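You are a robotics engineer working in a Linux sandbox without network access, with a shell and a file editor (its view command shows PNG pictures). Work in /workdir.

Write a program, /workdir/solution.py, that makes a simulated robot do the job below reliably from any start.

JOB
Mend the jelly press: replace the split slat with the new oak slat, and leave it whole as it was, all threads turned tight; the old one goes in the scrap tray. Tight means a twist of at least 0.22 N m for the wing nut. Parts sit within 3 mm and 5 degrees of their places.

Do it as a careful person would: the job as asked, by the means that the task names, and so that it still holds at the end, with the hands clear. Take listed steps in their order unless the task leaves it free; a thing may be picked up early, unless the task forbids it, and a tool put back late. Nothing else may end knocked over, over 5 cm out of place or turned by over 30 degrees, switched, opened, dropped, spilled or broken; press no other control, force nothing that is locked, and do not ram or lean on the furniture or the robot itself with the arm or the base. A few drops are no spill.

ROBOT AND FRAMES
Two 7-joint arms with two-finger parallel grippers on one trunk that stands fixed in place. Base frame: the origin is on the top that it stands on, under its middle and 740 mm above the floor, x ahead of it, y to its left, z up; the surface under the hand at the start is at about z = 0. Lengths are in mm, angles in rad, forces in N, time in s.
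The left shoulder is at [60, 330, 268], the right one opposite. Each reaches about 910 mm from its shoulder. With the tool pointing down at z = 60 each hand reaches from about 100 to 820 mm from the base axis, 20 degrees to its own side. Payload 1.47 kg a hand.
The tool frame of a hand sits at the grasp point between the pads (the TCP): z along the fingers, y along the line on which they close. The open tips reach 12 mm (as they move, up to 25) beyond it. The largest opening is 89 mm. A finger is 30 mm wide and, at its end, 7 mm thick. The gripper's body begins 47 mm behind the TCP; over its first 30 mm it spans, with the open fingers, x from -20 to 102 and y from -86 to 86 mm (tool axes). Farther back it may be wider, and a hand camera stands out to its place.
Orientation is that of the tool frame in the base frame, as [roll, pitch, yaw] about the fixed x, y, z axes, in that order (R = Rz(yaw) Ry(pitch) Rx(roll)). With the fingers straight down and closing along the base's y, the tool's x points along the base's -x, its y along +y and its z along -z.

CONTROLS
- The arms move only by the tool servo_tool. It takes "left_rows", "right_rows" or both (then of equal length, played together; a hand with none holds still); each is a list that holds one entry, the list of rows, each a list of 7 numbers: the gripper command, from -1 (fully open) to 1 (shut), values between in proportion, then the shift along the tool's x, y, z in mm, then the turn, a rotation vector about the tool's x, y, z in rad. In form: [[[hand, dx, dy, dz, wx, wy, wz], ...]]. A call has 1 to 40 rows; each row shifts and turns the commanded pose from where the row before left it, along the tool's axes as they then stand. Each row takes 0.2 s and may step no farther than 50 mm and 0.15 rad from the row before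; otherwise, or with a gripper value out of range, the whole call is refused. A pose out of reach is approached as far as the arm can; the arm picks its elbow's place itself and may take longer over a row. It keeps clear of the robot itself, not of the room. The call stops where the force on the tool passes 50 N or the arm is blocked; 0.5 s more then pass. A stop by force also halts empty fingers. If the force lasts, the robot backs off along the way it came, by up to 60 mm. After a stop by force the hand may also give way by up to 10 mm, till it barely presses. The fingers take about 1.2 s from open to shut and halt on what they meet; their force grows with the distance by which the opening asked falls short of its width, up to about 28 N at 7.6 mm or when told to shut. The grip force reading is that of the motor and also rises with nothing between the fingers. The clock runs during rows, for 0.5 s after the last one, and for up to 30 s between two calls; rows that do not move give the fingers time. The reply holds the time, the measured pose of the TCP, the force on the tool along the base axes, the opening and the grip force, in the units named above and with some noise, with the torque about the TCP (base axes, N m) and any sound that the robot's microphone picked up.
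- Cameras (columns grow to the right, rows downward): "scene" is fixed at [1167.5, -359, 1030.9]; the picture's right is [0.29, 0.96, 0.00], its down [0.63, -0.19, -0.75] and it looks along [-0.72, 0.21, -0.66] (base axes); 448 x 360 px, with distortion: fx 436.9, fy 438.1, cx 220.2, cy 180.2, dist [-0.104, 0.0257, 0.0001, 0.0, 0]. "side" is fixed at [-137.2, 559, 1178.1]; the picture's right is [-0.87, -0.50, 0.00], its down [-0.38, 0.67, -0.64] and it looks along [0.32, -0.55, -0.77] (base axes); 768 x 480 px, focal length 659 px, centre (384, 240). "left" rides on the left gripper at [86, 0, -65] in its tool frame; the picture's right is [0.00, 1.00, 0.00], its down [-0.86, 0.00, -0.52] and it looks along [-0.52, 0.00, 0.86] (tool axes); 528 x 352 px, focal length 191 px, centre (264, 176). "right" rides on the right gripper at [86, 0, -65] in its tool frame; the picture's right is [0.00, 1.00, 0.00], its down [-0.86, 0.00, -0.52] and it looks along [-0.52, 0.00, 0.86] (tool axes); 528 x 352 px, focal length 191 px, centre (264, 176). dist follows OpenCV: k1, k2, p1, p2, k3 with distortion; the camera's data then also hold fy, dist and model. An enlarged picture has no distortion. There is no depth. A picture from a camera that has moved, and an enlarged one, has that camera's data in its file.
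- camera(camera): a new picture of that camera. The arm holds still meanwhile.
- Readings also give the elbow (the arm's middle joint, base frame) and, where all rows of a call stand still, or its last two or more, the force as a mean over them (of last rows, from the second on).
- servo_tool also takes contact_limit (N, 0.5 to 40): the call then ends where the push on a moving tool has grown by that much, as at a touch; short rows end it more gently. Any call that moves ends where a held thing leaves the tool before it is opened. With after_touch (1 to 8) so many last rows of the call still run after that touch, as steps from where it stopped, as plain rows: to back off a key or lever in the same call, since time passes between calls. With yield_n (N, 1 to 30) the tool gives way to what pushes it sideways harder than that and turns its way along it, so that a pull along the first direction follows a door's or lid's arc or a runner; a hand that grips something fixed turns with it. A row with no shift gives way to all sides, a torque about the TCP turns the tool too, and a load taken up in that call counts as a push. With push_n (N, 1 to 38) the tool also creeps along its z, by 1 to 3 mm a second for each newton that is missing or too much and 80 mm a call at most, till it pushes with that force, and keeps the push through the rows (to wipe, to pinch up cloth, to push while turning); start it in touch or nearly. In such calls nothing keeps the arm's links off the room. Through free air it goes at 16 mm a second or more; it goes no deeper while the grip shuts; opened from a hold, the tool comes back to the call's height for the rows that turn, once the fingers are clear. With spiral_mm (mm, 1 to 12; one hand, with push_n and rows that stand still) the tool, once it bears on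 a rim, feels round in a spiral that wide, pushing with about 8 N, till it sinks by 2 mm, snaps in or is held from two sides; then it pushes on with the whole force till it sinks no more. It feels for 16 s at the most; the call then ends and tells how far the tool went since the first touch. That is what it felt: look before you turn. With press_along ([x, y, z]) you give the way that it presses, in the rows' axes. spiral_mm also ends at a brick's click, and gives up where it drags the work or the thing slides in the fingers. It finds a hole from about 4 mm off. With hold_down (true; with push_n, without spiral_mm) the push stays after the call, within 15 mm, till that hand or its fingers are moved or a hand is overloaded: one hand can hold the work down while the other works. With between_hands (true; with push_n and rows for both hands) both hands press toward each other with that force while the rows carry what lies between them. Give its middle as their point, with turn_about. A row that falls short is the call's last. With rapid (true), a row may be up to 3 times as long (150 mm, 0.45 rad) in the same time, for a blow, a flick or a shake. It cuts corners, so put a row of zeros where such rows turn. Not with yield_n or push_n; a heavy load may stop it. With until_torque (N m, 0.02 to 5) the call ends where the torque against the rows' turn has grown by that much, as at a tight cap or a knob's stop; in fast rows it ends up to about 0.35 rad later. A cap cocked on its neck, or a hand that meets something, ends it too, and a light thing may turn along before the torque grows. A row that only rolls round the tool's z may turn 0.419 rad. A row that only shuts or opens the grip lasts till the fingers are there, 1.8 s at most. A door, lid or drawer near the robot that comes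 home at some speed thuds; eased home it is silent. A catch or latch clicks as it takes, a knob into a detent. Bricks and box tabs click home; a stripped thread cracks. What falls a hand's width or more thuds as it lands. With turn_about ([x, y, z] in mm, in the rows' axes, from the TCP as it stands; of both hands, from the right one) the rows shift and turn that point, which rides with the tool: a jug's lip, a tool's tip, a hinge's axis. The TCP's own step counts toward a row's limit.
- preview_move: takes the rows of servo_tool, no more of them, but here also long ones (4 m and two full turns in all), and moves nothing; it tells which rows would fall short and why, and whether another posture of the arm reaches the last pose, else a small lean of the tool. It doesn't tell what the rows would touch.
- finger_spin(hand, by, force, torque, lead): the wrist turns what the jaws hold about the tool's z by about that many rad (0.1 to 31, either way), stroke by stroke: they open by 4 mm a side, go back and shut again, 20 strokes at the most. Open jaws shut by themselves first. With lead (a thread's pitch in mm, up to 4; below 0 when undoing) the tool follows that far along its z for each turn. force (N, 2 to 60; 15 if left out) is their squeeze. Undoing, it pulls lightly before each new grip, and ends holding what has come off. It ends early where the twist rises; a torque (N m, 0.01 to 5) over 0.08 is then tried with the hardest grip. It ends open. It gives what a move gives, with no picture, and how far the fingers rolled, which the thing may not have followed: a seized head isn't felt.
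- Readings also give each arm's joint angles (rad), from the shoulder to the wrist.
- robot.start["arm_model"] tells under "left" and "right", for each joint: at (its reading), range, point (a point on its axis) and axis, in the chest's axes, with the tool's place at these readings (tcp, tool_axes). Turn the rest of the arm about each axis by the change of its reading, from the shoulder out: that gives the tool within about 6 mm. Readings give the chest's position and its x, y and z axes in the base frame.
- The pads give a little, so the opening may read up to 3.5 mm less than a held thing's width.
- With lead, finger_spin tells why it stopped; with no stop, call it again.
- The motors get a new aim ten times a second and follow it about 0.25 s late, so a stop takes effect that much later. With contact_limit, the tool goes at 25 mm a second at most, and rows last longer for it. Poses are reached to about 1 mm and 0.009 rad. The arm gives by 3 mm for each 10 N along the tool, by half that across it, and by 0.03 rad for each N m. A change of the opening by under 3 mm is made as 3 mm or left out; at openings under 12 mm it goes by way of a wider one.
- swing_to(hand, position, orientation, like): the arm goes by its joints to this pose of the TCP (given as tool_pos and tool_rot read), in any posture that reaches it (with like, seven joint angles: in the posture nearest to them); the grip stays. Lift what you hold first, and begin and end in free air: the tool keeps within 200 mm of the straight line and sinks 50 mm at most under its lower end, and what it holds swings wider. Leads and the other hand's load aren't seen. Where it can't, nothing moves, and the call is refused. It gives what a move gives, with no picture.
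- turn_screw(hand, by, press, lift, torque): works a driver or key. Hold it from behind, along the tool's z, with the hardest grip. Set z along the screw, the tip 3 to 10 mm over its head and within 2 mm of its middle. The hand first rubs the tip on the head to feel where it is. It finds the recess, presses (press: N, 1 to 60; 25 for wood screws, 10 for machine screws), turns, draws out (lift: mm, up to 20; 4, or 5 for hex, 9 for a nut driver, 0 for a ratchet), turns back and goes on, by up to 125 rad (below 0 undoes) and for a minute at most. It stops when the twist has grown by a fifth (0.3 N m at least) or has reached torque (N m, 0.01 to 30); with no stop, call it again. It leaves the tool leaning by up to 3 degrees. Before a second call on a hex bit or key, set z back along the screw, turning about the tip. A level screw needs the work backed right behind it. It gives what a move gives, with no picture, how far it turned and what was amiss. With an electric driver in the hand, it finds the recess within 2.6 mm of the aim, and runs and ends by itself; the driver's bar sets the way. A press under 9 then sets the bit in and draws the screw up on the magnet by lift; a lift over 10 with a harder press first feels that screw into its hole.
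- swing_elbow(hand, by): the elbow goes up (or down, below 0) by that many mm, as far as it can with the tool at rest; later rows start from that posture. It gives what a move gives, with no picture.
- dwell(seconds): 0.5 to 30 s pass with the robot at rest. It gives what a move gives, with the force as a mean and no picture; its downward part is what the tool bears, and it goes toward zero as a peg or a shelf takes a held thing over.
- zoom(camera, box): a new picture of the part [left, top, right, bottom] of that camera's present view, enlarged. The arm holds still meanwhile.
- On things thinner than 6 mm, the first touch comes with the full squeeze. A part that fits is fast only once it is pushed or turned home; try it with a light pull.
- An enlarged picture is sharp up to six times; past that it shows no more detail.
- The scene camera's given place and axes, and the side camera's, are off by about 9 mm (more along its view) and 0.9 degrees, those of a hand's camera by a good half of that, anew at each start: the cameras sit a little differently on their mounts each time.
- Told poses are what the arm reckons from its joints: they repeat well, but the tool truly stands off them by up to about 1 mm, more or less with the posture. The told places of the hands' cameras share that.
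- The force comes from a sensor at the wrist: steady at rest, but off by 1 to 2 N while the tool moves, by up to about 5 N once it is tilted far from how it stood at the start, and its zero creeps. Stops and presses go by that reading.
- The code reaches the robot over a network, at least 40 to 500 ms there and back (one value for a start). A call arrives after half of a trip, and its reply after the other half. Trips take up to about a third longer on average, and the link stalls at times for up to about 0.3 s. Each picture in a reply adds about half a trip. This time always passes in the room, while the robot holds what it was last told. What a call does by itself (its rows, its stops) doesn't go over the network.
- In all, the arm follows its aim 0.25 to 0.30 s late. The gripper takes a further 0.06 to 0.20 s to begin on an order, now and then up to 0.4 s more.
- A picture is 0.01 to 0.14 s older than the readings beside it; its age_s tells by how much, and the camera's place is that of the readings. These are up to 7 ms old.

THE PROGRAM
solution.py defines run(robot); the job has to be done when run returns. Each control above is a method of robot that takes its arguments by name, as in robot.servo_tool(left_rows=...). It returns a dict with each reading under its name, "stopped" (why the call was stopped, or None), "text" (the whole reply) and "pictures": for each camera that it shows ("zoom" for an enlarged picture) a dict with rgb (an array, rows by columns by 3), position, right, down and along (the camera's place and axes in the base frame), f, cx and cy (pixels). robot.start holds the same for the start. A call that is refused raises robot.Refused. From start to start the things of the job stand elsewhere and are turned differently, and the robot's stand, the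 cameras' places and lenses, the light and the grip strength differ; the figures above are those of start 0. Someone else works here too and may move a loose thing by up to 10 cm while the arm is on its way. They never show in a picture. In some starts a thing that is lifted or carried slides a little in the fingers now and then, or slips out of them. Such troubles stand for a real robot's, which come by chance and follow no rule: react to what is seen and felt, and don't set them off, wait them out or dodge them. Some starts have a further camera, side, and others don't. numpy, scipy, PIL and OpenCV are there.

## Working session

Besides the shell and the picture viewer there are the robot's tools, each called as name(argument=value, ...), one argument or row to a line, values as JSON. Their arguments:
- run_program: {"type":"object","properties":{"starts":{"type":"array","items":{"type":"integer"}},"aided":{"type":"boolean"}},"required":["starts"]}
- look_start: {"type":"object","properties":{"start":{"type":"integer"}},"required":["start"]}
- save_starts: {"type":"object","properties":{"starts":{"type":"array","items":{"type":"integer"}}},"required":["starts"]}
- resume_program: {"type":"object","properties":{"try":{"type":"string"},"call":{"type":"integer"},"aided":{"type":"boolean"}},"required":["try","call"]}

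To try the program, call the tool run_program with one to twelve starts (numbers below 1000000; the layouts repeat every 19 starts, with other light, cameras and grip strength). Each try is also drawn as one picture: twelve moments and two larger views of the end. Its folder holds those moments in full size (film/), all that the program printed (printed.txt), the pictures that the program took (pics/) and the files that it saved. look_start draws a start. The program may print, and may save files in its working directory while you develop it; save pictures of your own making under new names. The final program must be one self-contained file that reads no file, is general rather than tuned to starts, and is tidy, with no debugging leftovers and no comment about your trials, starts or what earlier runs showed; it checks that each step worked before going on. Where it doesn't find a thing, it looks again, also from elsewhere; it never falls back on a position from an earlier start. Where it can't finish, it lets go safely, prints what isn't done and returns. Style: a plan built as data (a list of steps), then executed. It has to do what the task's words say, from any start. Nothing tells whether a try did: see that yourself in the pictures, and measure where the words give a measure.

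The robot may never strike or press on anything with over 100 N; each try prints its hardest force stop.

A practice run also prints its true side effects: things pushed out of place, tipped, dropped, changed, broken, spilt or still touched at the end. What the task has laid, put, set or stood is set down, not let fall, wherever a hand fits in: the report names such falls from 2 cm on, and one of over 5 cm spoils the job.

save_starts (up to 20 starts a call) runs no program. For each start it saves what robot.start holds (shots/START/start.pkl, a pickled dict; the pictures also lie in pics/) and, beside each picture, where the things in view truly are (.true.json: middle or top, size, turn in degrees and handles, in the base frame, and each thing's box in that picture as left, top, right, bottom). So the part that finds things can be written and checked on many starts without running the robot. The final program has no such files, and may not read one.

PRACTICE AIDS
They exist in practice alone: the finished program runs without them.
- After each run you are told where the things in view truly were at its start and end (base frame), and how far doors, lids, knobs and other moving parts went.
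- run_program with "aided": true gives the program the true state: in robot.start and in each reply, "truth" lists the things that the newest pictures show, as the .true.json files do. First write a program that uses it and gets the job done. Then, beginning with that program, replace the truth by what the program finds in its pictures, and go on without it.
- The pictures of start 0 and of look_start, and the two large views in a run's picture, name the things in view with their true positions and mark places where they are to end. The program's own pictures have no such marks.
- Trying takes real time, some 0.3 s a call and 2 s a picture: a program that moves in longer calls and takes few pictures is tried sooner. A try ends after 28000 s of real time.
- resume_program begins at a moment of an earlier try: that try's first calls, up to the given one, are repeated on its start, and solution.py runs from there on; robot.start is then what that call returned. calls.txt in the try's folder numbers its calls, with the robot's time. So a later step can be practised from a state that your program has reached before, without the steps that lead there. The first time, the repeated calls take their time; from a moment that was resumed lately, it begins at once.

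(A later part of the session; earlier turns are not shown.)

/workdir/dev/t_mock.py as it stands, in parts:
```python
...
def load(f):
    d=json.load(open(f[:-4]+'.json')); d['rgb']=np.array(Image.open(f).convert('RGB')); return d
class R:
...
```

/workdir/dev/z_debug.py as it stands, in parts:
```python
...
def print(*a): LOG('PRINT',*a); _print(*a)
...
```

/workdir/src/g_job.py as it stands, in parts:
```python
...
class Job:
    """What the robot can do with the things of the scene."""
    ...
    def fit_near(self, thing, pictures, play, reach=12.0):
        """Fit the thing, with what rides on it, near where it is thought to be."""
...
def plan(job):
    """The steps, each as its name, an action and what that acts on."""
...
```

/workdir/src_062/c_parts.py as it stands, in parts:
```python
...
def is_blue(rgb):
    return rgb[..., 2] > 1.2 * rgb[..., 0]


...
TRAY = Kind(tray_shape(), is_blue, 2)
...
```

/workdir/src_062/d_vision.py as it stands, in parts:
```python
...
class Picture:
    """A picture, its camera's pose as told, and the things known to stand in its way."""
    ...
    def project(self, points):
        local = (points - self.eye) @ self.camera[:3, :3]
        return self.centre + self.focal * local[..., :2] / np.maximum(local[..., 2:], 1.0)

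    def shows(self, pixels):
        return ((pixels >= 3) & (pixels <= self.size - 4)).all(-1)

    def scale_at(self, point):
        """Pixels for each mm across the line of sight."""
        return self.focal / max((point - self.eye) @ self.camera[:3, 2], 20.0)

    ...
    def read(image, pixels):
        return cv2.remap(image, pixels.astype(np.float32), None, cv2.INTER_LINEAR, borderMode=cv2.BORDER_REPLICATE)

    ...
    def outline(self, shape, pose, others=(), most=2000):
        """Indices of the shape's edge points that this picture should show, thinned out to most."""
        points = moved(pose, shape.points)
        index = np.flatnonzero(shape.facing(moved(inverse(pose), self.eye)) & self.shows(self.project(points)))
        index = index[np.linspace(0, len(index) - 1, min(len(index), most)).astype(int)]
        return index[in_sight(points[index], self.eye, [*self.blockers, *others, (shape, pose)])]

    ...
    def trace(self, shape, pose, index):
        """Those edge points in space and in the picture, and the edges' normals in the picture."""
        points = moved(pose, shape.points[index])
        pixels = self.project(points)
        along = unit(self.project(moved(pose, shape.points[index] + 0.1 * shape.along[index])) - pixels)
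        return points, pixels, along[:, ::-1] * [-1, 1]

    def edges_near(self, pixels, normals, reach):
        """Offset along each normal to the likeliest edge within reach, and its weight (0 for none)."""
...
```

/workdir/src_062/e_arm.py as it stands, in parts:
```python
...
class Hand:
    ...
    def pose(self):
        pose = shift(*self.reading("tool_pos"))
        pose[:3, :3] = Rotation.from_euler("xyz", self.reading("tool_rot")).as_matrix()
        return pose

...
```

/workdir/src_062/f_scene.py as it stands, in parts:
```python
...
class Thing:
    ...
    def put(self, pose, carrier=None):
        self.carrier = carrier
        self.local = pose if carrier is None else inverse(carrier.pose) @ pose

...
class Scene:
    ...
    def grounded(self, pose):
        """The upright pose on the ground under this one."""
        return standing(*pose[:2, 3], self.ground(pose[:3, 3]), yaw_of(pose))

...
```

run_program(
  starts=[260,261,262,263,264,265,266,267,268,269,270,271],
)

```text
start 260: the program ran to its end; ended at 1008 s after 652 calls; force stops 0; side effects: none; picture: runs/062_start260/film.png
truly, at the start (base frame, mm): jelly press base middle [316.0, 100.0, 109.0], turned -94.0 degrees; oak slat middle [274.0, -272.0, 52.0], turned -93.0 degrees; oak slat middle [277.0, 75.0, 68.0], turned -58.0 degrees; oak slat middle [299.0, 57.0, 68.0], turned -22.0 degrees; oak slat middle [327.0, 55.0, 68.0], turned 14.0 degrees; oak slat middle [351.0, 70.0, 68.0], turned 50.0 degrees; oak slat middle [362.0, 97.0, 68.0], turned 86.0 degrees; oak slat middle [355.0, 124.0, 68.0], turned 122.0 degrees; cage hoop middle [316.0, 100.0, 104.0], turned -94.0 degrees; filling collar middle [316.0, 100.0, 123.0], turned -94.0 degrees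; press yoke middle [316.0, 100.0, 183.0], turned -94.0 degrees; wing nut middle [322.0, 187.0, 202.0], turned -94.0 degrees; wing nut middle [310.0, 13.0, 202.0], turned -94.0 degrees; split slat middle [270.0, 103.0, 68.0], turned -94.0 degrees; scrap tray inside top [367.0, -232.0, 16.0], turned 79.0 degrees; scrap tray middle [367.0, -232.0, 25.0], turned 79.0 degrees
truly, at the end (base frame, mm): jelly press base middle [317.0, 101.0, 109.0], turned -94.0 degrees; oak slat middle [271.0, 105.0, 68.0], turned -94.0 degrees; oak slat middle [278.0, 77.0, 68.0], turned -58.0 degrees; oak slat middle [300.0, 58.0, 68.0], turned -22.0 degrees; oak slat middle [328.0, 56.0, 68.0], turned 14.0 degrees; oak slat middle [352.0, 71.0, 68.0], turned 50.0 degrees; oak slat middle [363.0, 98.0, 68.0], turned 86.0 degrees; oak slat middle [356.0, 126.0, 68.0], turned 122.0 degrees; cage hoop middle [318.0, 102.0, 104.0], turned -94.0 degrees; filling collar middle [318.0, 101.0, 123.0], turned -91.0 degrees; press yoke middle [318.0, 101.0, 183.0], turned -94.0 degrees; wing nut middle [323.0, 188.0, 202.0], turned 119.0 degrees; wing nut middle [311.0, 14.0, 202.0], turned 104.0 degrees; split slat middle [368.0, -228.0, 27.0], turned -47.0 degrees; scrap tray inside top [367.0, -232.0, 16.0], turned 79.0 degrees; press board middle [343.0, -74.0, 14.0], turned -93.0 degrees

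start 261: the program ran to its end; ended at 1054 s after 659 calls; force stops 0; side effects: none; picture: runs/062_start261/film.png
truly, at the start (base frame, mm): jelly press base middle [306.0, 51.0, 109.0], turned -82.0 degrees; oak slat middle [273.0, -217.0, 52.0], turned -88.0 degrees; oak slat middle [347.0, 29.0, 68.0], turned 62.0 degrees; oak slat middle [351.0, 57.0, 68.0], turned 98.0 degrees; oak slat middle [339.0, 83.0, 68.0], turned 134.0 degrees; oak slat middle [313.0, 96.0, 68.0], turned 170.0 degrees; oak slat middle [265.0, 72.0, 68.0], turned -118.0 degrees; cage hoop middle [306.0, 51.0, 104.0], turned -82.0 degrees; filling collar middle [306.0, 51.0, 123.0], turned -82.0 degrees; press yoke middle [306.0, 51.0, 183.0], turned -82.0 degrees; wing nut middle [293.0, 137.0, 202.0], turned -82.0 degrees; wing nut middle [319.0, -36.0, 202.0], turned -82.0 degrees; split slat middle [260.0, 44.0, 68.0], turned -82.0 degrees; scrap tray inside top [379.0, -145.0, 16.0], turned 85.0 degrees
truly, at the end (base frame, mm): jelly press base middle [305.0, 51.0, 109.0], turned -82.0 degrees; oak slat middle [260.0, 44.0, 68.0], turned -82.0 degrees; oak slat middle [346.0, 29.0, 68.0], turned 62.0 degrees; oak slat middle [351.0, 57.0, 68.0], turned 98.0 degrees; oak slat middle [338.0, 83.0, 68.0], turned 134.0 degrees; oak slat middle [313.0, 96.0, 68.0], turned 170.0 degrees; oak slat middle [265.0, 72.0, 68.0], turned -118.0 degrees; cage hoop middle [306.0, 51.0, 104.0], turned -82.0 degrees; filling collar middle [306.0, 51.0, 123.0], turned -77.0 degrees; press yoke middle [306.0, 51.0, 183.0], turned -82.0 degrees; wing nut middle [293.0, 137.0, 202.0], turned 116.0 degrees; wing nut middle [318.0, -35.0, 202.0], turned -78.0 degrees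; split slat middle [378.0, -146.0, 27.0], turned -20.0 degrees; scrap tray inside top [379.0, -144.0, 16.0], turned 85.0 degrees; press board middle [327.0, -15.0, 14.0], turned -88.0 degrees; scrap tray middle [379.0, -144.0, 25.0], turned 85.0 degrees
collar: the collar was not where it had been

start 262: the program ran to its end; ended at 1258 s after 692 calls; force stops 0; side effects: none; picture: runs/062_start262/film.png
truly, at the start (base frame, mm): jelly press base middle [318.0, 62.0, 109.0], turned -143.0 degrees; oak slat middle [244.0, -305.0, 52.0], turned -91.0 degrees; oak slat middle [274.0, 76.0, 68.0], turned -107.0 degrees; oak slat middle [274.0, 47.0, 68.0], turned -71.0 degrees; oak slat middle [291.0, 24.0, 68.0], turned -35.0 degrees; oak slat middle [319.0, 16.0, 68.0], turned 1.0 degrees; oak slat middle [345.0, 25.0, 68.0], turned 37.0 degrees; oak slat middle [362.0, 49.0, 68.0], turned 73.0 degrees; oak slat middle [361.0, 77.0, 68.0], turned 109.0 degrees; oak slat middle [344.0, 100.0, 68.0], turned 145.0 degrees; oak slat middle [317.0, 108.0, 68.0], turned -179.0 degrees; cage hoop middle [318.0, 62.0, 104.0], turned -143.0 degrees; filling collar middle [318.0, 62.0, 123.0], turned -143.0 degrees; press yoke middle [318.0, 62.0, 183.0], turned -143.0 degrees; wing nut middle [387.0, 114.0, 202.0], turned -143.0 degrees; wing nut middle [248.0, 10.0, 202.0], turned -143.0 degrees
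truly, at the end (base frame, mm): jelly press base middle [318.0, 61.0, 109.0], turned -143.0 degrees; oak slat middle [290.0, 98.0, 68.0], turned -143.0 degrees; oak slat middle [274.0, 75.0, 68.0], turned -107.0 degrees; oak slat middle [274.0, 46.0, 68.0], turned -71.0 degrees; oak slat middle [291.0, 23.0, 68.0], turned -35.0 degrees; oak slat middle [318.0, 15.0, 68.0], turned 1.0 degrees; oak slat middle [345.0, 24.0, 68.0], turned 37.0 degrees; oak slat middle [361.0, 47.0, 68.0], turned 73.0 degrees; oak slat middle [361.0, 76.0, 68.0], turned 109.0 degrees; oak slat middle [344.0, 99.0, 68.0], turned 145.0 degrees; oak slat middle [317.0, 107.0, 68.0], turned -179.0 degrees; cage hoop middle [318.0, 62.0, 104.0], turned -143.0 degrees; filling collar middle [318.0, 61.0, 123.0], turned -160.0 degrees; press yoke middle [319.0, 61.0, 183.0], turned -143.0 degrees; wing nut middle [387.0, 113.0, 202.0], turned -72.0 degrees; wing nut middle [248.0, 9.0, 202.0], turned -68.0 degrees
second wing nut: the second wing nut was not where it had been
first wing nut: it slipped out of the fingers

start 263: the program ran to its end; ended at 1031 s after 659 calls; force stops 0; side effects: none; picture: runs/062_start263/film.png
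truly, at the start (base frame, mm): jelly press base middle [391.0, -127.0, 109.0], turned -101.0 degrees; oak slat middle [328.0, -351.0, 52.0], turned -90.0 degrees; oak slat middle [350.0, -146.0, 68.0], turned -65.0 degrees; oak slat middle [369.0, -167.0, 68.0], turned -29.0 degrees; oak slat middle [397.0, -172.0, 68.0], turned 7.0 degrees; oak slat middle [423.0, -161.0, 68.0], turned 43.0 degrees; oak slat middle [436.0, -136.0, 68.0], turned 79.0 degrees; oak slat middle [433.0, -107.0, 68.0], turned 115.0 degrees; oak slat middle [414.0, -87.0, 68.0], turned 151.0 degrees; oak slat middle [386.0, -81.0, 68.0], turned -173.0 degrees; oak slat middle [360.0, -93.0, 68.0], turned -137.0 degrees; cage hoop middle [391.0, -127.0, 104.0], turned -101.0 degrees; filling collar middle [391.0, -127.0, 123.0], turned -101.0 degrees; press yoke middle [391.0, -127.0, 183.0], turned -101.0 degrees; wing nut middle [408.0, -41.0, 202.0], turned -101.0 degrees; wing nut middle [374.0, -212.0, 202.0], turned -101.0 degrees
truly, at the end (base frame, mm): jelly press base middle [390.0, -128.0, 109.0], turned -101.0 degrees; oak slat middle [346.0, -119.0, 68.0], turned -101.0 degrees; oak slat middle [348.0, -147.0, 68.0], turned -65.0 degrees; oak slat middle [396.0, -174.0, 68.0], turned 7.0 degrees; oak slat middle [422.0, -162.0, 68.0], turned 43.0 degrees; oak slat middle [436.0, -137.0, 68.0], turned 79.0 degrees; oak slat middle [432.0, -109.0, 68.0], turned 115.0 degrees; oak slat middle [413.0, -88.0, 68.0], turned 151.0 degrees; oak slat middle [385.0, -82.0, 68.0], turned -173.0 degrees; oak slat middle [359.0, -94.0, 68.0], turned -137.0 degrees; cage hoop middle [391.0, -128.0, 104.0], turned -101.0 degrees; filling collar middle [392.0, -129.0, 123.0], turned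 -102.0 degrees; press yoke middle [391.0, -128.0, 183.0], turned -101.0 degrees; wing nut middle [407.0, -43.0, 202.0], turned -90.0 degrees; wing nut middle [373.0, -213.0, 202.0], turned -104.0 degrees; split slat middle [442.0, -337.0, 27.0], turned 152.0 degrees
split slat: the split slat was not seen in the tray

start 264: the program ran to its end; ended at 1166 s after 690 calls; force stops 0; side effects: none; picture: runs/062_start264/film.png
truly, at the start (base frame, mm): jelly press base middle [299.0, 126.0, 109.0], turned -114.0 degrees; oak slat middle [203.0, -156.0, 52.0], turned -93.0 degrees; oak slat middle [254.0, 116.0, 68.0], turned -78.0 degrees; oak slat middle [269.0, 92.0, 68.0], turned -42.0 degrees; oak slat middle [295.0, 80.0, 68.0], turned -6.0 degrees; oak slat middle [323.0, 86.0, 68.0], turned 30.0 degrees; oak slat middle [341.0, 108.0, 68.0], turned 66.0 degrees; oak slat middle [344.0, 136.0, 68.0], turned 102.0 degrees; oak slat middle [330.0, 160.0, 68.0], turned 138.0 degrees; oak slat middle [304.0, 172.0, 68.0], turned 174.0 degrees; oak slat middle [276.0, 166.0, 68.0], turned -150.0 degrees; cage hoop middle [299.0, 126.0, 104.0], turned -114.0 degrees; filling collar middle [299.0, 126.0, 123.0], turned -114.0 degrees; press yoke middle [299.0, 126.0, 183.0], turned -114.0 degrees; wing nut middle [334.0, 206.0, 202.0], turned -114.0 degrees; wing nut middle [264.0, 46.0, 202.0], turned -114.0 degrees
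truly, at the end (base frame, mm): jelly press base middle [298.0, 125.0, 109.0], turned -114.0 degrees; oak slat middle [256.0, 144.0, 68.0], turned -114.0 degrees; oak slat middle [253.0, 116.0, 68.0], turned -78.0 degrees; oak slat middle [267.0, 91.0, 68.0], turned -42.0 degrees; oak slat middle [293.0, 80.0, 68.0], turned -6.0 degrees; oak slat middle [321.0, 85.0, 68.0], turned 30.0 degrees; oak slat middle [340.0, 106.0, 68.0], turned 66.0 degrees; oak slat middle [343.0, 135.0, 68.0], turned 102.0 degrees; oak slat middle [329.0, 160.0, 68.0], turned 138.0 degrees; oak slat middle [303.0, 171.0, 68.0], turned 174.0 degrees; oak slat middle [275.0, 165.0, 68.0], turned -150.0 degrees; cage hoop middle [298.0, 126.0, 104.0], turned -117.0 degrees; filling collar middle [298.0, 127.0, 123.0], turned -113.0 degrees; press yoke middle [298.0, 125.0, 183.0], turned -114.0 degrees; wing nut middle [333.0, 205.0, 202.0], turned 116.0 degrees; wing nut middle [263.0, 46.0, 202.0], turned 114.0 degrees

start 265: the program ran to its end; ended at 1154 s after 638 calls; force stops 0; side effects: none; picture: runs/062_start265/film.png
truly, at the start (base frame, mm): jelly press base middle [350.0, 89.0, 109.0], turned -111.0 degrees; oak slat middle [296.0, -70.0, 52.0], turned -87.0 degrees; oak slat middle [306.0, 77.0, 68.0], turned -75.0 degrees; oak slat middle [321.0, 53.0, 68.0], turned -39.0 degrees; oak slat middle [375.0, 50.0, 68.0], turned 33.0 degrees; oak slat middle [393.0, 72.0, 68.0], turned 69.0 degrees; oak slat middle [395.0, 101.0, 68.0], turned 105.0 degrees; oak slat middle [379.0, 125.0, 68.0], turned 141.0 degrees; cage hoop middle [350.0, 89.0, 104.0], turned -111.0 degrees; filling collar middle [350.0, 89.0, 123.0], turned -111.0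 degrees; press yoke middle [350.0, 89.0, 183.0], turned -111.0 degrees; wing nut middle [382.0, 170.0, 202.0], turned -111.0 degrees; wing nut middle [318.0, 8.0, 202.0], turned -111.0 degrees; scrap tray inside top [410.0, -127.0, 16.0], turned -87.0 degrees; press board middle [347.0, 133.0, 14.0], turned -87.0 degrees
truly, at the end (base frame, mm): jelly press base middle [351.0, 89.0, 109.0], turned -112.0 degrees; oak slat middle [309.0, 106.0, 68.0], turned -112.0 degrees; oak slat middle [307.0, 77.0, 68.0], turned -75.0 degrees; oak slat middle [322.0, 53.0, 68.0], turned -40.0 degrees; oak slat middle [376.0, 50.0, 68.0], turned 32.0 degrees; oak slat middle [394.0, 72.0, 68.0], turned 68.0 degrees; oak slat middle [396.0, 100.0, 68.0], turned 104.0 degrees; oak slat middle [381.0, 124.0, 68.0], turned 140.0 degrees; cage hoop middle [352.0, 90.0, 104.0], turned -109.0 degrees; filling collar middle [352.0, 90.0, 123.0], turned -111.0 degrees; press yoke middle [352.0, 90.0, 183.0], turned -112.0 degrees; wing nut middle [383.0, 170.0, 202.0], turned 111.0 degrees; wing nut middle [319.0, 8.0, 202.0], turned 106.0 degrees; split slat middle [411.0, -129.0, 27.0], turned 97.0 degrees; scrap tray inside top [411.0, -127.0, 16.0], turned -87.0 degrees; press board middle [347.0, 133.0, 14.0], turned -87.0 degrees

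start 266: the program ran to its end; ended at 1025 s after 674 calls; force stops 0; side effects: none; picture: runs/062_start266/film.png
truly, at the start (base frame, mm): jelly press base middle [295.0, 53.0, 109.0], turned -115.0 degrees; oak slat middle [253.0, -267.0, 52.0], turned -89.0 degrees; oak slat middle [249.0, 44.0, 68.0], turned -79.0 degrees; oak slat middle [263.0, 19.0, 68.0], turned -43.0 degrees; oak slat middle [289.0, 7.0, 68.0], turned -7.0 degrees; oak slat middle [317.0, 12.0, 68.0], turned 29.0 degrees; oak slat middle [336.0, 33.0, 68.0], turned 65.0 degrees; oak slat middle [340.0, 61.0, 68.0], turned 101.0 degrees; oak slat middle [326.0, 86.0, 68.0], turned 137.0 degrees; oak slat middle [301.0, 98.0, 68.0], turned 173.0 degrees; oak slat middle [273.0, 93.0, 68.0], turned -151.0 degrees; cage hoop middle [295.0, 53.0, 104.0], turned -115.0 degrees; filling collar middle [295.0, 53.0, 123.0], turned -115.0 degrees; press yoke middle [295.0, 53.0, 183.0], turned -115.0 degrees; wing nut middle [332.0, 131.0, 202.0], turned -115.0 degrees; wing nut middle [257.0, -26.0, 202.0], turned -115.0 degrees
truly, at the end (base frame, mm): jelly press base middle [295.0, 54.0, 109.0], turned -116.0 degrees; oak slat middle [254.0, 74.0, 68.0], turned -115.0 degrees; oak slat middle [250.0, 45.0, 68.0], turned -80.0 degrees; oak slat middle [264.0, 20.0, 68.0], turned -44.0 degrees; oak slat middle [317.0, 13.0, 68.0], turned 28.0 degrees; oak slat middle [337.0, 34.0, 68.0], turned 64.0 degrees; oak slat middle [341.0, 62.0, 68.0], turned 100.0 degrees; oak slat middle [327.0, 87.0, 68.0], turned 136.0 degrees; oak slat middle [302.0, 99.0, 68.0], turned 172.0 degrees; oak slat middle [274.0, 94.0, 68.0], turned -152.0 degrees; cage hoop middle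 [296.0, 54.0, 104.0], turned -115.0 degrees; filling collar middle [296.0, 54.0, 123.0], turned -114.0 degrees; press yoke middle [296.0, 54.0, 183.0], turned -116.0 degrees; wing nut middle [333.0, 132.0, 202.0], turned 111.0 degrees; wing nut middle [258.0, -25.0, 202.0], turned -49.0 degrees; split slat middle [347.0, -182.0, 27.0], turned -56.0 degrees

start 267: the program ran to its end; ended at 1044 s after 646 calls; force stops 0; side effects: none; picture: runs/062_start267/film.png
truly, at the start (base frame, mm): jelly press base middle [375.0, -82.0, 109.0], turned -113.0 degrees; oak slat middle [311.0, -332.0, 52.0], turned -89.0 degrees; oak slat middle [331.0, -92.0, 68.0], turned -77.0 degrees; oak slat middle [345.0, -117.0, 68.0], turned -41.0 degrees; oak slat middle [371.0, -128.0, 68.0], turned -5.0 degrees; oak slat middle [399.0, -122.0, 68.0], turned 31.0 degrees; oak slat middle [418.0, -100.0, 68.0], turned 67.0 degrees; oak slat middle [420.0, -72.0, 68.0], turned 103.0 degrees; oak slat middle [406.0, -47.0, 68.0], turned 139.0 degrees; oak slat middle [379.0, -36.0, 68.0], turned 175.0 degrees; oak slat middle [352.0, -43.0, 68.0], turned -149.0 degrees; cage hoop middle [375.0, -82.0, 104.0], turned -113.0 degrees; filling collar middle [375.0, -82.0, 123.0], turned -113.0 degrees; press yoke middle [375.0, -82.0, 183.0], turned -113.0 degrees; wing nut middle [410.0, -2.0, 202.0], turned -113.0 degrees; wing nut middle [341.0, -162.0, 202.0], turned -113.0 degrees
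truly, at the end (base frame, mm): jelly press base middle [374.0, -82.0, 109.0], turned -113.0 degrees; oak slat middle [332.0, -64.0, 68.0], turned -113.0 degrees; oak slat middle [330.0, -92.0, 68.0], turned -77.0 degrees; oak slat middle [370.0, -128.0, 68.0], turned -5.0 degrees; oak slat middle [398.0, -122.0, 68.0], turned 31.0 degrees; oak slat middle [417.0, -100.0, 68.0], turned 67.0 degrees; oak slat middle [419.0, -72.0, 68.0], turned 103.0 degrees; oak slat middle [405.0, -48.0, 68.0], turned 139.0 degrees; oak slat middle [378.0, -36.0, 68.0], turned 175.0 degrees; oak slat middle [351.0, -43.0, 68.0], turned -149.0 degrees; cage hoop middle [374.0, -82.0, 104.0], turned -113.0 degrees; filling collar middle [375.0, -83.0, 123.0], turned -113.0 degrees; press yoke middle [375.0, -83.0, 183.0], turned -113.0 degrees; wing nut middle [409.0, -2.0, 202.0], turned 99.0 degrees; wing nut middle [340.0, -162.0, 202.0], turned 87.0 degrees; split slat middle [432.0, -316.0, 27.0], turned -152.0 degrees

start 268: the program ran to its end; ended at 1201 s after 704 calls; force stops 0; side effects: none; picture: runs/062_start268/film.png
truly, at the start (base frame, mm): jelly press base middle [289.0, -9.0, 109.0], turned -111.0 degrees; oak slat middle [196.0, -220.0, 52.0], turned -94.0 degrees; oak slat middle [245.0, -21.0, 68.0], turned -75.0 degrees; oak slat middle [286.0, -55.0, 68.0], turned -3.0 degrees; oak slat middle [314.0, -48.0, 68.0], turned 33.0 degrees; oak slat middle [332.0, -26.0, 68.0], turned 69.0 degrees; oak slat middle [334.0, 3.0, 68.0], turned 105.0 degrees; oak slat middle [292.0, 37.0, 68.0], turned 177.0 degrees; oak slat middle [264.0, 30.0, 68.0], turned -147.0 degrees; cage hoop middle [289.0, -9.0, 104.0], turned -111.0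 degrees; filling collar middle [289.0, -9.0, 123.0], turned -111.0 degrees; press yoke middle [289.0, -9.0, 183.0], turned -111.0 degrees; wing nut middle [321.0, 72.0, 202.0], turned -111.0 degrees; wing nut middle [257.0, -90.0, 202.0], turned -111.0 degrees; split slat middle [246.0, 8.0, 68.0], turned -111.0 degrees; scrap tray inside top [309.0, -231.0, 16.0], turned -12.0 degrees
truly, at the end (base frame, mm): jelly press base middle [291.0, -8.0, 109.0], turned -111.0 degrees; oak slat middle [248.0, 8.0, 68.0], turned -111.0 degrees; oak slat middle [246.0, -20.0, 68.0], turned -75.0 degrees; oak slat middle [288.0, -54.0, 68.0], turned -3.0 degrees; oak slat middle [316.0, -47.0, 68.0], turned 33.0 degrees; oak slat middle [334.0, -25.0, 68.0], turned 69.0 degrees; oak slat middle [335.0, 3.0, 68.0], turned 105.0 degrees; oak slat middle [294.0, 38.0, 68.0], turned 177.0 degrees; oak slat middle [266.0, 30.0, 68.0], turned -148.0 degrees; cage hoop middle [291.0, -8.0, 104.0], turned -111.0 degrees; filling collar middle [291.0, -9.0, 123.0], turned -111.0 degrees; press yoke middle [291.0, -8.0, 183.0], turned -111.0 degrees; wing nut middle [322.0, 73.0, 202.0], turned 110.0 degrees; wing nut middle [259.0, -89.0, 202.0], turned 102.0 degrees; split slat middle [309.0, -236.0, 27.0], turned 162.0 degrees; scrap tray inside top [310.0, -230.0, 16.0], turned -12.0 degrees
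yoke: it slipped out of the fingers

start 269: the program ran to its end; ended at 1156 s after 688 calls; force stops 0; side effects: none; picture: runs/062_start269/film.png
truly, at the start (base frame, mm): jelly press base middle [278.0, 91.0, 109.0], turned -72.0 degrees; oak slat middle [207.0, -158.0, 52.0], turned -90.0 degrees; oak slat middle [304.0, 54.0, 68.0], turned 36.0 degrees; oak slat middle [321.0, 77.0, 68.0], turned 72.0 degrees; oak slat middle [322.0, 105.0, 68.0], turned 108.0 degrees; oak slat middle [305.0, 128.0, 68.0], turned 144.0 degrees; oak slat middle [278.0, 137.0, 68.0], turned 180.0 degrees; oak slat middle [251.0, 129.0, 68.0], turned -144.0 degrees; oak slat middle [234.0, 106.0, 68.0], turned -108.0 degrees; cage hoop middle [278.0, 91.0, 104.0], turned -72.0 degrees; filling collar middle [278.0, 91.0, 123.0], turned -72.0 degrees; press yoke middle [278.0, 91.0, 183.0], turned -72.0 degrees; wing nut middle [251.0, 174.0, 202.0], turned -72.0 degrees; wing nut middle [304.0, 8.0, 202.0], turned -72.0 degrees; split slat middle [234.0, 77.0, 68.0], turned -72.0 degrees; scrap tray inside top [320.0, -219.0, 16.0], turned -90.0 degrees
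truly, at the end (base frame, mm): jelly press base middle [277.0, 92.0, 109.0], turned -73.0 degrees; oak slat middle [233.0, 78.0, 68.0], turned -73.0 degrees; oak slat middle [304.0, 55.0, 68.0], turned 35.0 degrees; oak slat middle [321.0, 78.0, 68.0], turned 71.0 degrees; oak slat middle [321.0, 106.0, 68.0], turned 107.0 degrees; oak slat middle [305.0, 129.0, 68.0], turned 143.0 degrees; oak slat middle [278.0, 138.0, 68.0], turned 180.0 degrees; oak slat middle [251.0, 130.0, 68.0], turned -145.0 degrees; oak slat middle [234.0, 107.0, 68.0], turned -109.0 degrees; cage hoop middle [277.0, 93.0, 104.0], turned -71.0 degrees; filling collar middle [278.0, 93.0, 123.0], turned -70.0 degrees; press yoke middle [278.0, 93.0, 183.0], turned -73.0 degrees; wing nut middle [252.0, 175.0, 202.0], turned 118.0 degrees; wing nut middle [303.0, 9.0, 202.0], turned 108.0 degrees; split slat middle [319.0, -226.0, 27.0], turned -174.0 degrees; scrap tray inside top [320.0, -219.0, 16.0], turned -90.0 degrees
yoke: the yoke was not where it had been

start 270: the program ran to its end; ended at 1117 s after 647 calls; force stops 0; side effects: none; picture: runs/062_start270/film.png
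truly, at the start (base frame, mm): jelly press base middle [354.0, 58.0, 109.0], turned -129.0 degrees; oak slat middle [268.0, -259.0, 52.0], turned -95.0 degrees; oak slat middle [308.0, 61.0, 68.0], turned -93.0 degrees; oak slat middle [315.0, 33.0, 68.0], turned -57.0 degrees; oak slat middle [337.0, 15.0, 68.0], turned -21.0 degrees; oak slat middle [366.0, 13.0, 68.0], turned 15.0 degrees; oak slat middle [390.0, 29.0, 68.0], turned 51.0 degrees; oak slat middle [400.0, 55.0, 68.0], turned 87.0 degrees; oak slat middle [393.0, 83.0, 68.0], turned 123.0 degrees; cage hoop middle [354.0, 58.0, 104.0], turned -129.0 degrees; filling collar middle [354.0, 58.0, 123.0], turned -129.0 degrees; press yoke middle [354.0, 58.0, 183.0], turned -129.0 degrees; wing nut middle [409.0, 125.0, 202.0], turned -129.0 degrees; wing nut middle [299.0, -9.0, 202.0], turned -129.0 degrees; scrap tray inside top [374.0, -330.0, 16.0], turned -95.0 degrees; press board middle [345.0, -64.0, 14.0], turned -95.0 degrees
truly, at the end (base frame, mm): jelly press base middle [352.0, 58.0, 109.0], turned -130.0 degrees; oak slat middle [317.0, 87.0, 68.0], turned -129.0 degrees; oak slat middle [307.0, 61.0, 68.0], turned -94.0 degrees; oak slat middle [314.0, 33.0, 68.0], turned -58.0 degrees; oak slat middle [336.0, 15.0, 68.0], turned -22.0 degrees; oak slat middle [364.0, 13.0, 68.0], turned 14.0 degrees; oak slat middle [388.0, 28.0, 68.0], turned 50.0 degrees; oak slat middle [398.0, 55.0, 68.0], turned 86.0 degrees; oak slat middle [391.0, 82.0, 68.0], turned 123.0 degrees; cage hoop middle [352.0, 58.0, 104.0], turned -129.0 degrees; filling collar middle [353.0, 57.0, 123.0], turned -129.0 degrees; press yoke middle [353.0, 58.0, 183.0], turned -129.0 degrees; wing nut middle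 [408.0, 125.0, 202.0], turned 103.0 degrees; wing nut middle [297.0, -9.0, 202.0], turned 105.0 degrees; split slat middle [369.0, -332.0, 27.0], turned -78.0 degrees; scrap tray inside top [374.0, -330.0, 16.0], turned -95.0 degrees

start 271: the program ran to its end; ended at 1516 s after 778 calls; force stops 0; side effects: none; picture: runs/062_start271/film.png
truly, at the start (base frame, mm): jelly press base middle [336.0, 99.0, 109.0], turned -90.0 degrees; oak slat middle [312.0, -170.0, 52.0], turned -86.0 degrees; oak slat middle [299.0, 72.0, 68.0], turned -54.0 degrees; oak slat middle [322.0, 56.0, 68.0], turned -18.0 degrees; oak slat middle [350.0, 56.0, 68.0], turned 18.0 degrees; oak slat middle [373.0, 73.0, 68.0], turned 54.0 degrees; oak slat middle [382.0, 100.0, 68.0], turned 90.0 degrees; oak slat middle [373.0, 127.0, 68.0], turned 126.0 degrees; oak slat middle [350.0, 143.0, 68.0], turned 162.0 degrees; oak slat middle [321.0, 143.0, 68.0], turned -162.0 degrees; oak slat middle [299.0, 126.0, 68.0], turned -126.0 degrees; cage hoop middle [336.0, 99.0, 104.0], turned -90.0 degrees; filling collar middle [336.0, 99.0, 123.0], turned -90.0 degrees; press yoke middle [336.0, 99.0, 183.0], turned -90.0 degrees; wing nut middle [335.0, 186.0, 202.0], turned -90.0 degrees; wing nut middle [336.0, 12.0, 202.0], turned -90.0 degrees
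truly, at the end (base frame, mm): jelly press base middle [335.0, 98.0, 109.0], turned -90.0 degrees; oak slat middle [289.0, 98.0, 68.0], turned -88.0 degrees; oak slat middle [298.0, 71.0, 68.0], turned -54.0 degrees; oak slat middle [350.0, 54.0, 68.0], turned 18.0 degrees; oak slat middle [373.0, 71.0, 68.0], turned 54.0 degrees; oak slat middle [381.0, 98.0, 68.0], turned 90.0 degrees; oak slat middle [373.0, 125.0, 68.0], turned 126.0 degrees; oak slat middle [350.0, 142.0, 68.0], turned 162.0 degrees; oak slat middle [321.0, 142.0, 68.0], turned -162.0 degrees; oak slat middle [298.0, 125.0, 68.0], turned -126.0 degrees; cage hoop middle [336.0, 98.0, 104.0], turned -90.0 degrees; filling collar middle [336.0, 98.0, 123.0], turned -91.0 degrees; press yoke middle [336.0, 98.0, 183.0], turned -90.0 degrees; wing nut middle [335.0, 185.0, 202.0], turned 114.0 degrees; wing nut middle [336.0, 11.0, 202.0], turned 104.0 degrees; split slat middle [414.0, -158.0, 27.0], turned -12.0 degrees
first wing nut: it slipped out of the fingers
```

```bash
cd /workdir && cat dev/trays.py; python dev/trays.py 062_start262 062_start263 062_start264; python dev/t_tray.py runs/062_start26[234]
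```

```text
import sys,glob,cv2,numpy as np
ims=[]
for r in sys.argv[1:]:
    best=[]
    for f in sorted(glob.glob(f'runs/{r}/pics/*_zoom.png')):
        im=cv2.imread(f); b=(im[...,0]>1.2*im[...,2].astype(float)).mean()
        if b>0.12: best.append((f,im))
    f,im=best[-1]; im=cv2.resize(im,(480,320)); cv2.putText(im,r+' '+f[-12:],(4,18),0,.55,(0,255,255),2); ims.append(im)
while len(ims)%3: ims.append(ims[0]*0)
cv2.imwrite('/tmp/trays.png',np.vstack([np.hstack(ims[i:i+3]) for i in range(0,len(ims),3)]))
runs/062_start262 [('334', 5, 0, 0), ('346', 634, 508, 391), ('348', 1010, 857, 733), ('475', 732, 567, 451), ('630', 735, 580, 461)]
runs/062_start263 [('315', 19, 3, 0), ('317', 18, 0, 0), ('329', 705, 550, 429), ('331', 885, 754, 632), ('336', 694, 555, 433)]
runs/062_start264 [('030', 11, 0, 0), ('334', 0, 0, 0), ('347', 485, 381, 295), ('349', 924, 824, 729)]
```

View /tmp/trays.png

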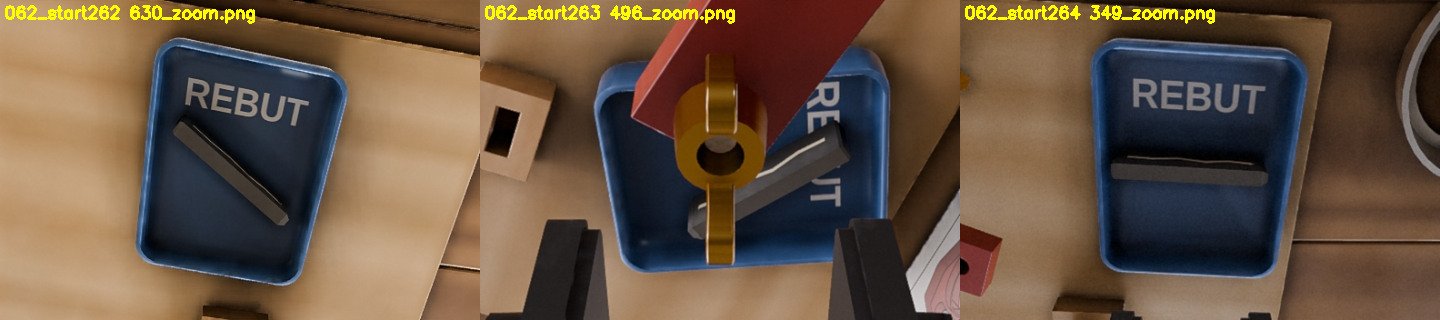

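```bash
cd /workdir && ls runs/062_start263/pics | grep -E '^3[1-5].*png'; cat dev/sheet.py; python dev/sheet.py 062_start263 315 317 329 331 334 336
```

```text
315_zoom.png
317_zoom.png
318_zoom.png
329_zoom.png
331_zoom.png
336_zoom.png
338_zoom.png
340_zoom.png
342_zoom.png
344_zoom.png
346_zoom.png
348_zoom.png
350_zoom.png
352_zoom.png
354_zoom.png
357_zoom.png
359_zoom.png
import sys,cv2,numpy as np
r=sys.argv[1]; ims=[]
for n in sys.argv[2:]:
    im=cv2.imread(f'runs/{r}/pics/{int(n):03d}_zoom.png'); im=cv2.resize(im,(480,320)); cv2.putText(im,n,(4,18),0,.6,(0,255,255),2); ims.append(im)
while len(ims)%3: ims.append(ims[0]*0)
cv2.imwrite(f'/tmp/sheet_{r[-3:]}.png',np.vstack([np.hstack(ims[i:i+3]) for i in range(0,len(ims),3)]))[ WARN:0@0.030] global loadsave.cpp:275 findDecoder imread_('runs/062_start263/pics/334_zoom.png'): can't open/read file: check file path/integrity
Traceback (most recent call last):
  File "/workdir/dev/sheet.py", line 4, in <module>
    im=cv2.imread(f'runs/{r}/pics/{int(n):03d}_zoom.png'); im=cv2.resize(im,(480,320)); cv2.putText(im,n,(4,18),0,.6,(0,255,255),2); ims.append(im)
                                                              ~~~~~~~~~~^^^^^^^^^^^^^^
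cv2.error: OpenCV(4.12.0) /io/opencv/modules/imgproc/src/resize.cpp:4208: error: (-215:Assertion failed) !ssize.empty() in function 'resize'
```

```bash
cd /workdir && python dev/sheet.py 062_start263 315 317 318 329 331 336 338 340 342 344 346 348 350 352 354
```

```text
(no output)
```

View /tmp/sheet_263.png

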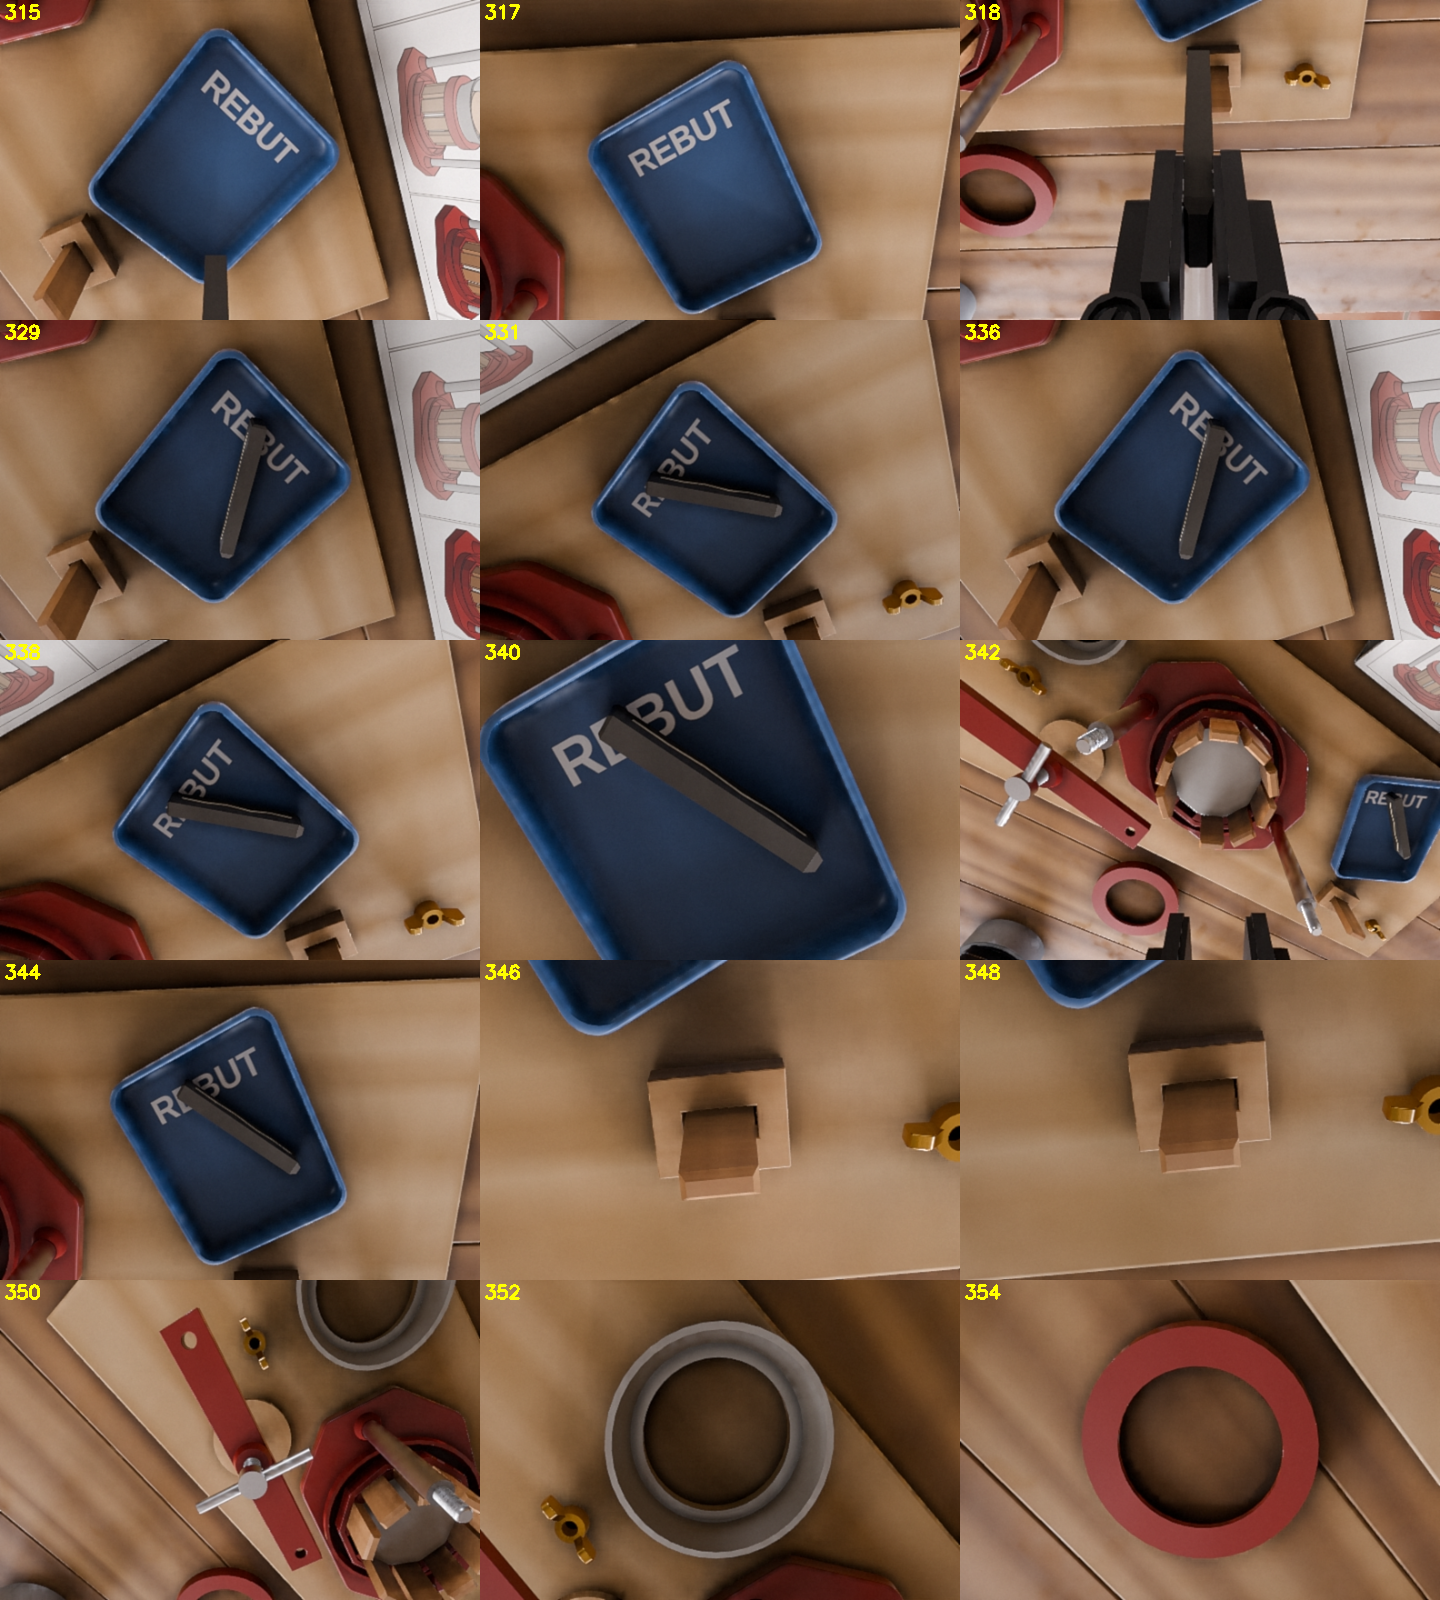

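```bash
cd /workdir && cat > dev/t_trayfit.py <<'E'
import sys; sys.argv,runs=sys.argv[:1],sys.argv[1:]
exec(open('dev/t_mock.py').read())
for run in runs:
    job=Job(R(run))
    for _,a,*args in plan(job)[:3]: a(*args)
    sc=job.scene; out=[]
    for f in job.robot.files:
        if 'zoom' not in f: continue
        d=load(f); p=Picture(d,job.eyes.mount)
        if is_blue(p.rgb).mean()<0.09 or not p.shows(p.project(sc.tray.points)).all(): continue
        sc.tray.put(sc.grounded(sc.tray.pose))
        fit=job.fit_near(sc.tray,[p],sc.tray.play); out.append('%s %.2f/%.2f z%.1f'%(f[-12:-9],fit.share,fit.weakest,fit.pose[2,3]))
        im=np.clip(p.rgb,0,255).astype(np.uint8).copy(); idx=p.outline(TRAY.shape,fit.pose)
        if len(idx) and len(runs)==1:
            pts,px,nr=p.trace(TRAY.shape,fit.pose,idx); w=p.edges_near(px,nr,max(.4*p.scale_at(pts.mean(0)),1))[1]
            im=cv2.resize(im,None,fx=2,fy=2,interpolation=cv2.INTER_CUBIC)
            for q,ww in zip(px,w): cv2.circle(im,tuple(np.round((q*2+.5)*16).astype(int)),12,(0,255,0) if ww else (255,200,0),-1,cv2.LINE_AA,4)
            cv2.imwrite('/tmp/tf_%s.png'%f[-12:-9],im[...,::-1])
        if len(out)>=6: break
    print(run,np.round(sc.tray.pose[:3,3]),out,flush=True)
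E
python dev/t_trayfit.py runs/062_start263; python dev/t_trayfit.py runs/062_start26[0-24-9] runs/062_start27*
```

```text
runs/062_start263 [ 447. -341.   12.] ['315 0.38/0.28 z12.0', '317 0.47/0.38 z11.8', '329 0.37/0.31 z12.0', '331 0.48/0.43 z11.8', '336 0.43/0.34 z12.1', '338 0.47/0.38 z11.5']
runs/062_start260 [ 370. -229.   12.] ['331 0.79/0.76 z11.4', '343 0.77/0.74 z9.0', '345 0.74/0.70 z12.3']
runs/062_start261 [ 379. -145.   12.] ['325 0.64/0.57 z9.0', '337 0.69/0.64 z12.4', '339 0.79/0.76 z12.2', '415 0.71/0.61 z12.7']
runs/062_start262 [ 354. -294.   12.] ['334 0.73/0.67 z9.2', '346 0.78/0.74 z9.4', '348 0.73/0.68 z10.9', '475 0.76/0.74 z12.0', '630 0.77/0.75 z11.3']
runs/062_start264 [ 312. -226.   12.] ['334 0.67/0.62 z12.9', '347 0.67/0.61 z12.9', '349 0.64/0.53 z11.8']
runs/062_start265 [ 414. -129.   12.] ['328 0.72/0.71 z12.3', '340 0.69/0.62 z9.6', '342 0.80/0.75 z11.8']
runs/062_start266 [ 349. -180.   12.] ['337 0.66/0.61 z12.6', '349 0.68/0.60 z12.7', '351 0.83/0.77 z11.9']
runs/062_start267 [ 435. -320.   12.] ['335 0.67/0.51 z9.2', '346 0.73/0.63 z9.7', '349 0.70/0.53 z9.5']
runs/062_start268 [ 311. -234.   12.] ['338 0.68/0.63 z12.1', '350 0.71/0.65 z11.0', '352 0.69/0.58 z13.9', '461 0.70/0.52 z11.6']
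runs/062_start269 [ 322. -220.   12.] ['342 0.67/0.52 z9.1', '355 0.67/0.64 z12.8', '357 0.81/0.76 z11.8', '458 0.67/0.64 z8.2']
runs/062_start270 [ 374. -334.   12.] ['323 0.71/0.69 z12.0', '335 0.81/0.76 z12.7', '337 0.63/0.53 z11.6']
runs/062_start271 [ 417. -152.   12.] ['190 0.75/0.72 z12.6', '290 0.38/0.23 z12.0', '482 0.73/0.63 z9.0', '493 0.80/0.73 z8.9', '495 0.77/0.69 z11.8', '576 0.50/0.45 z11.1']
```

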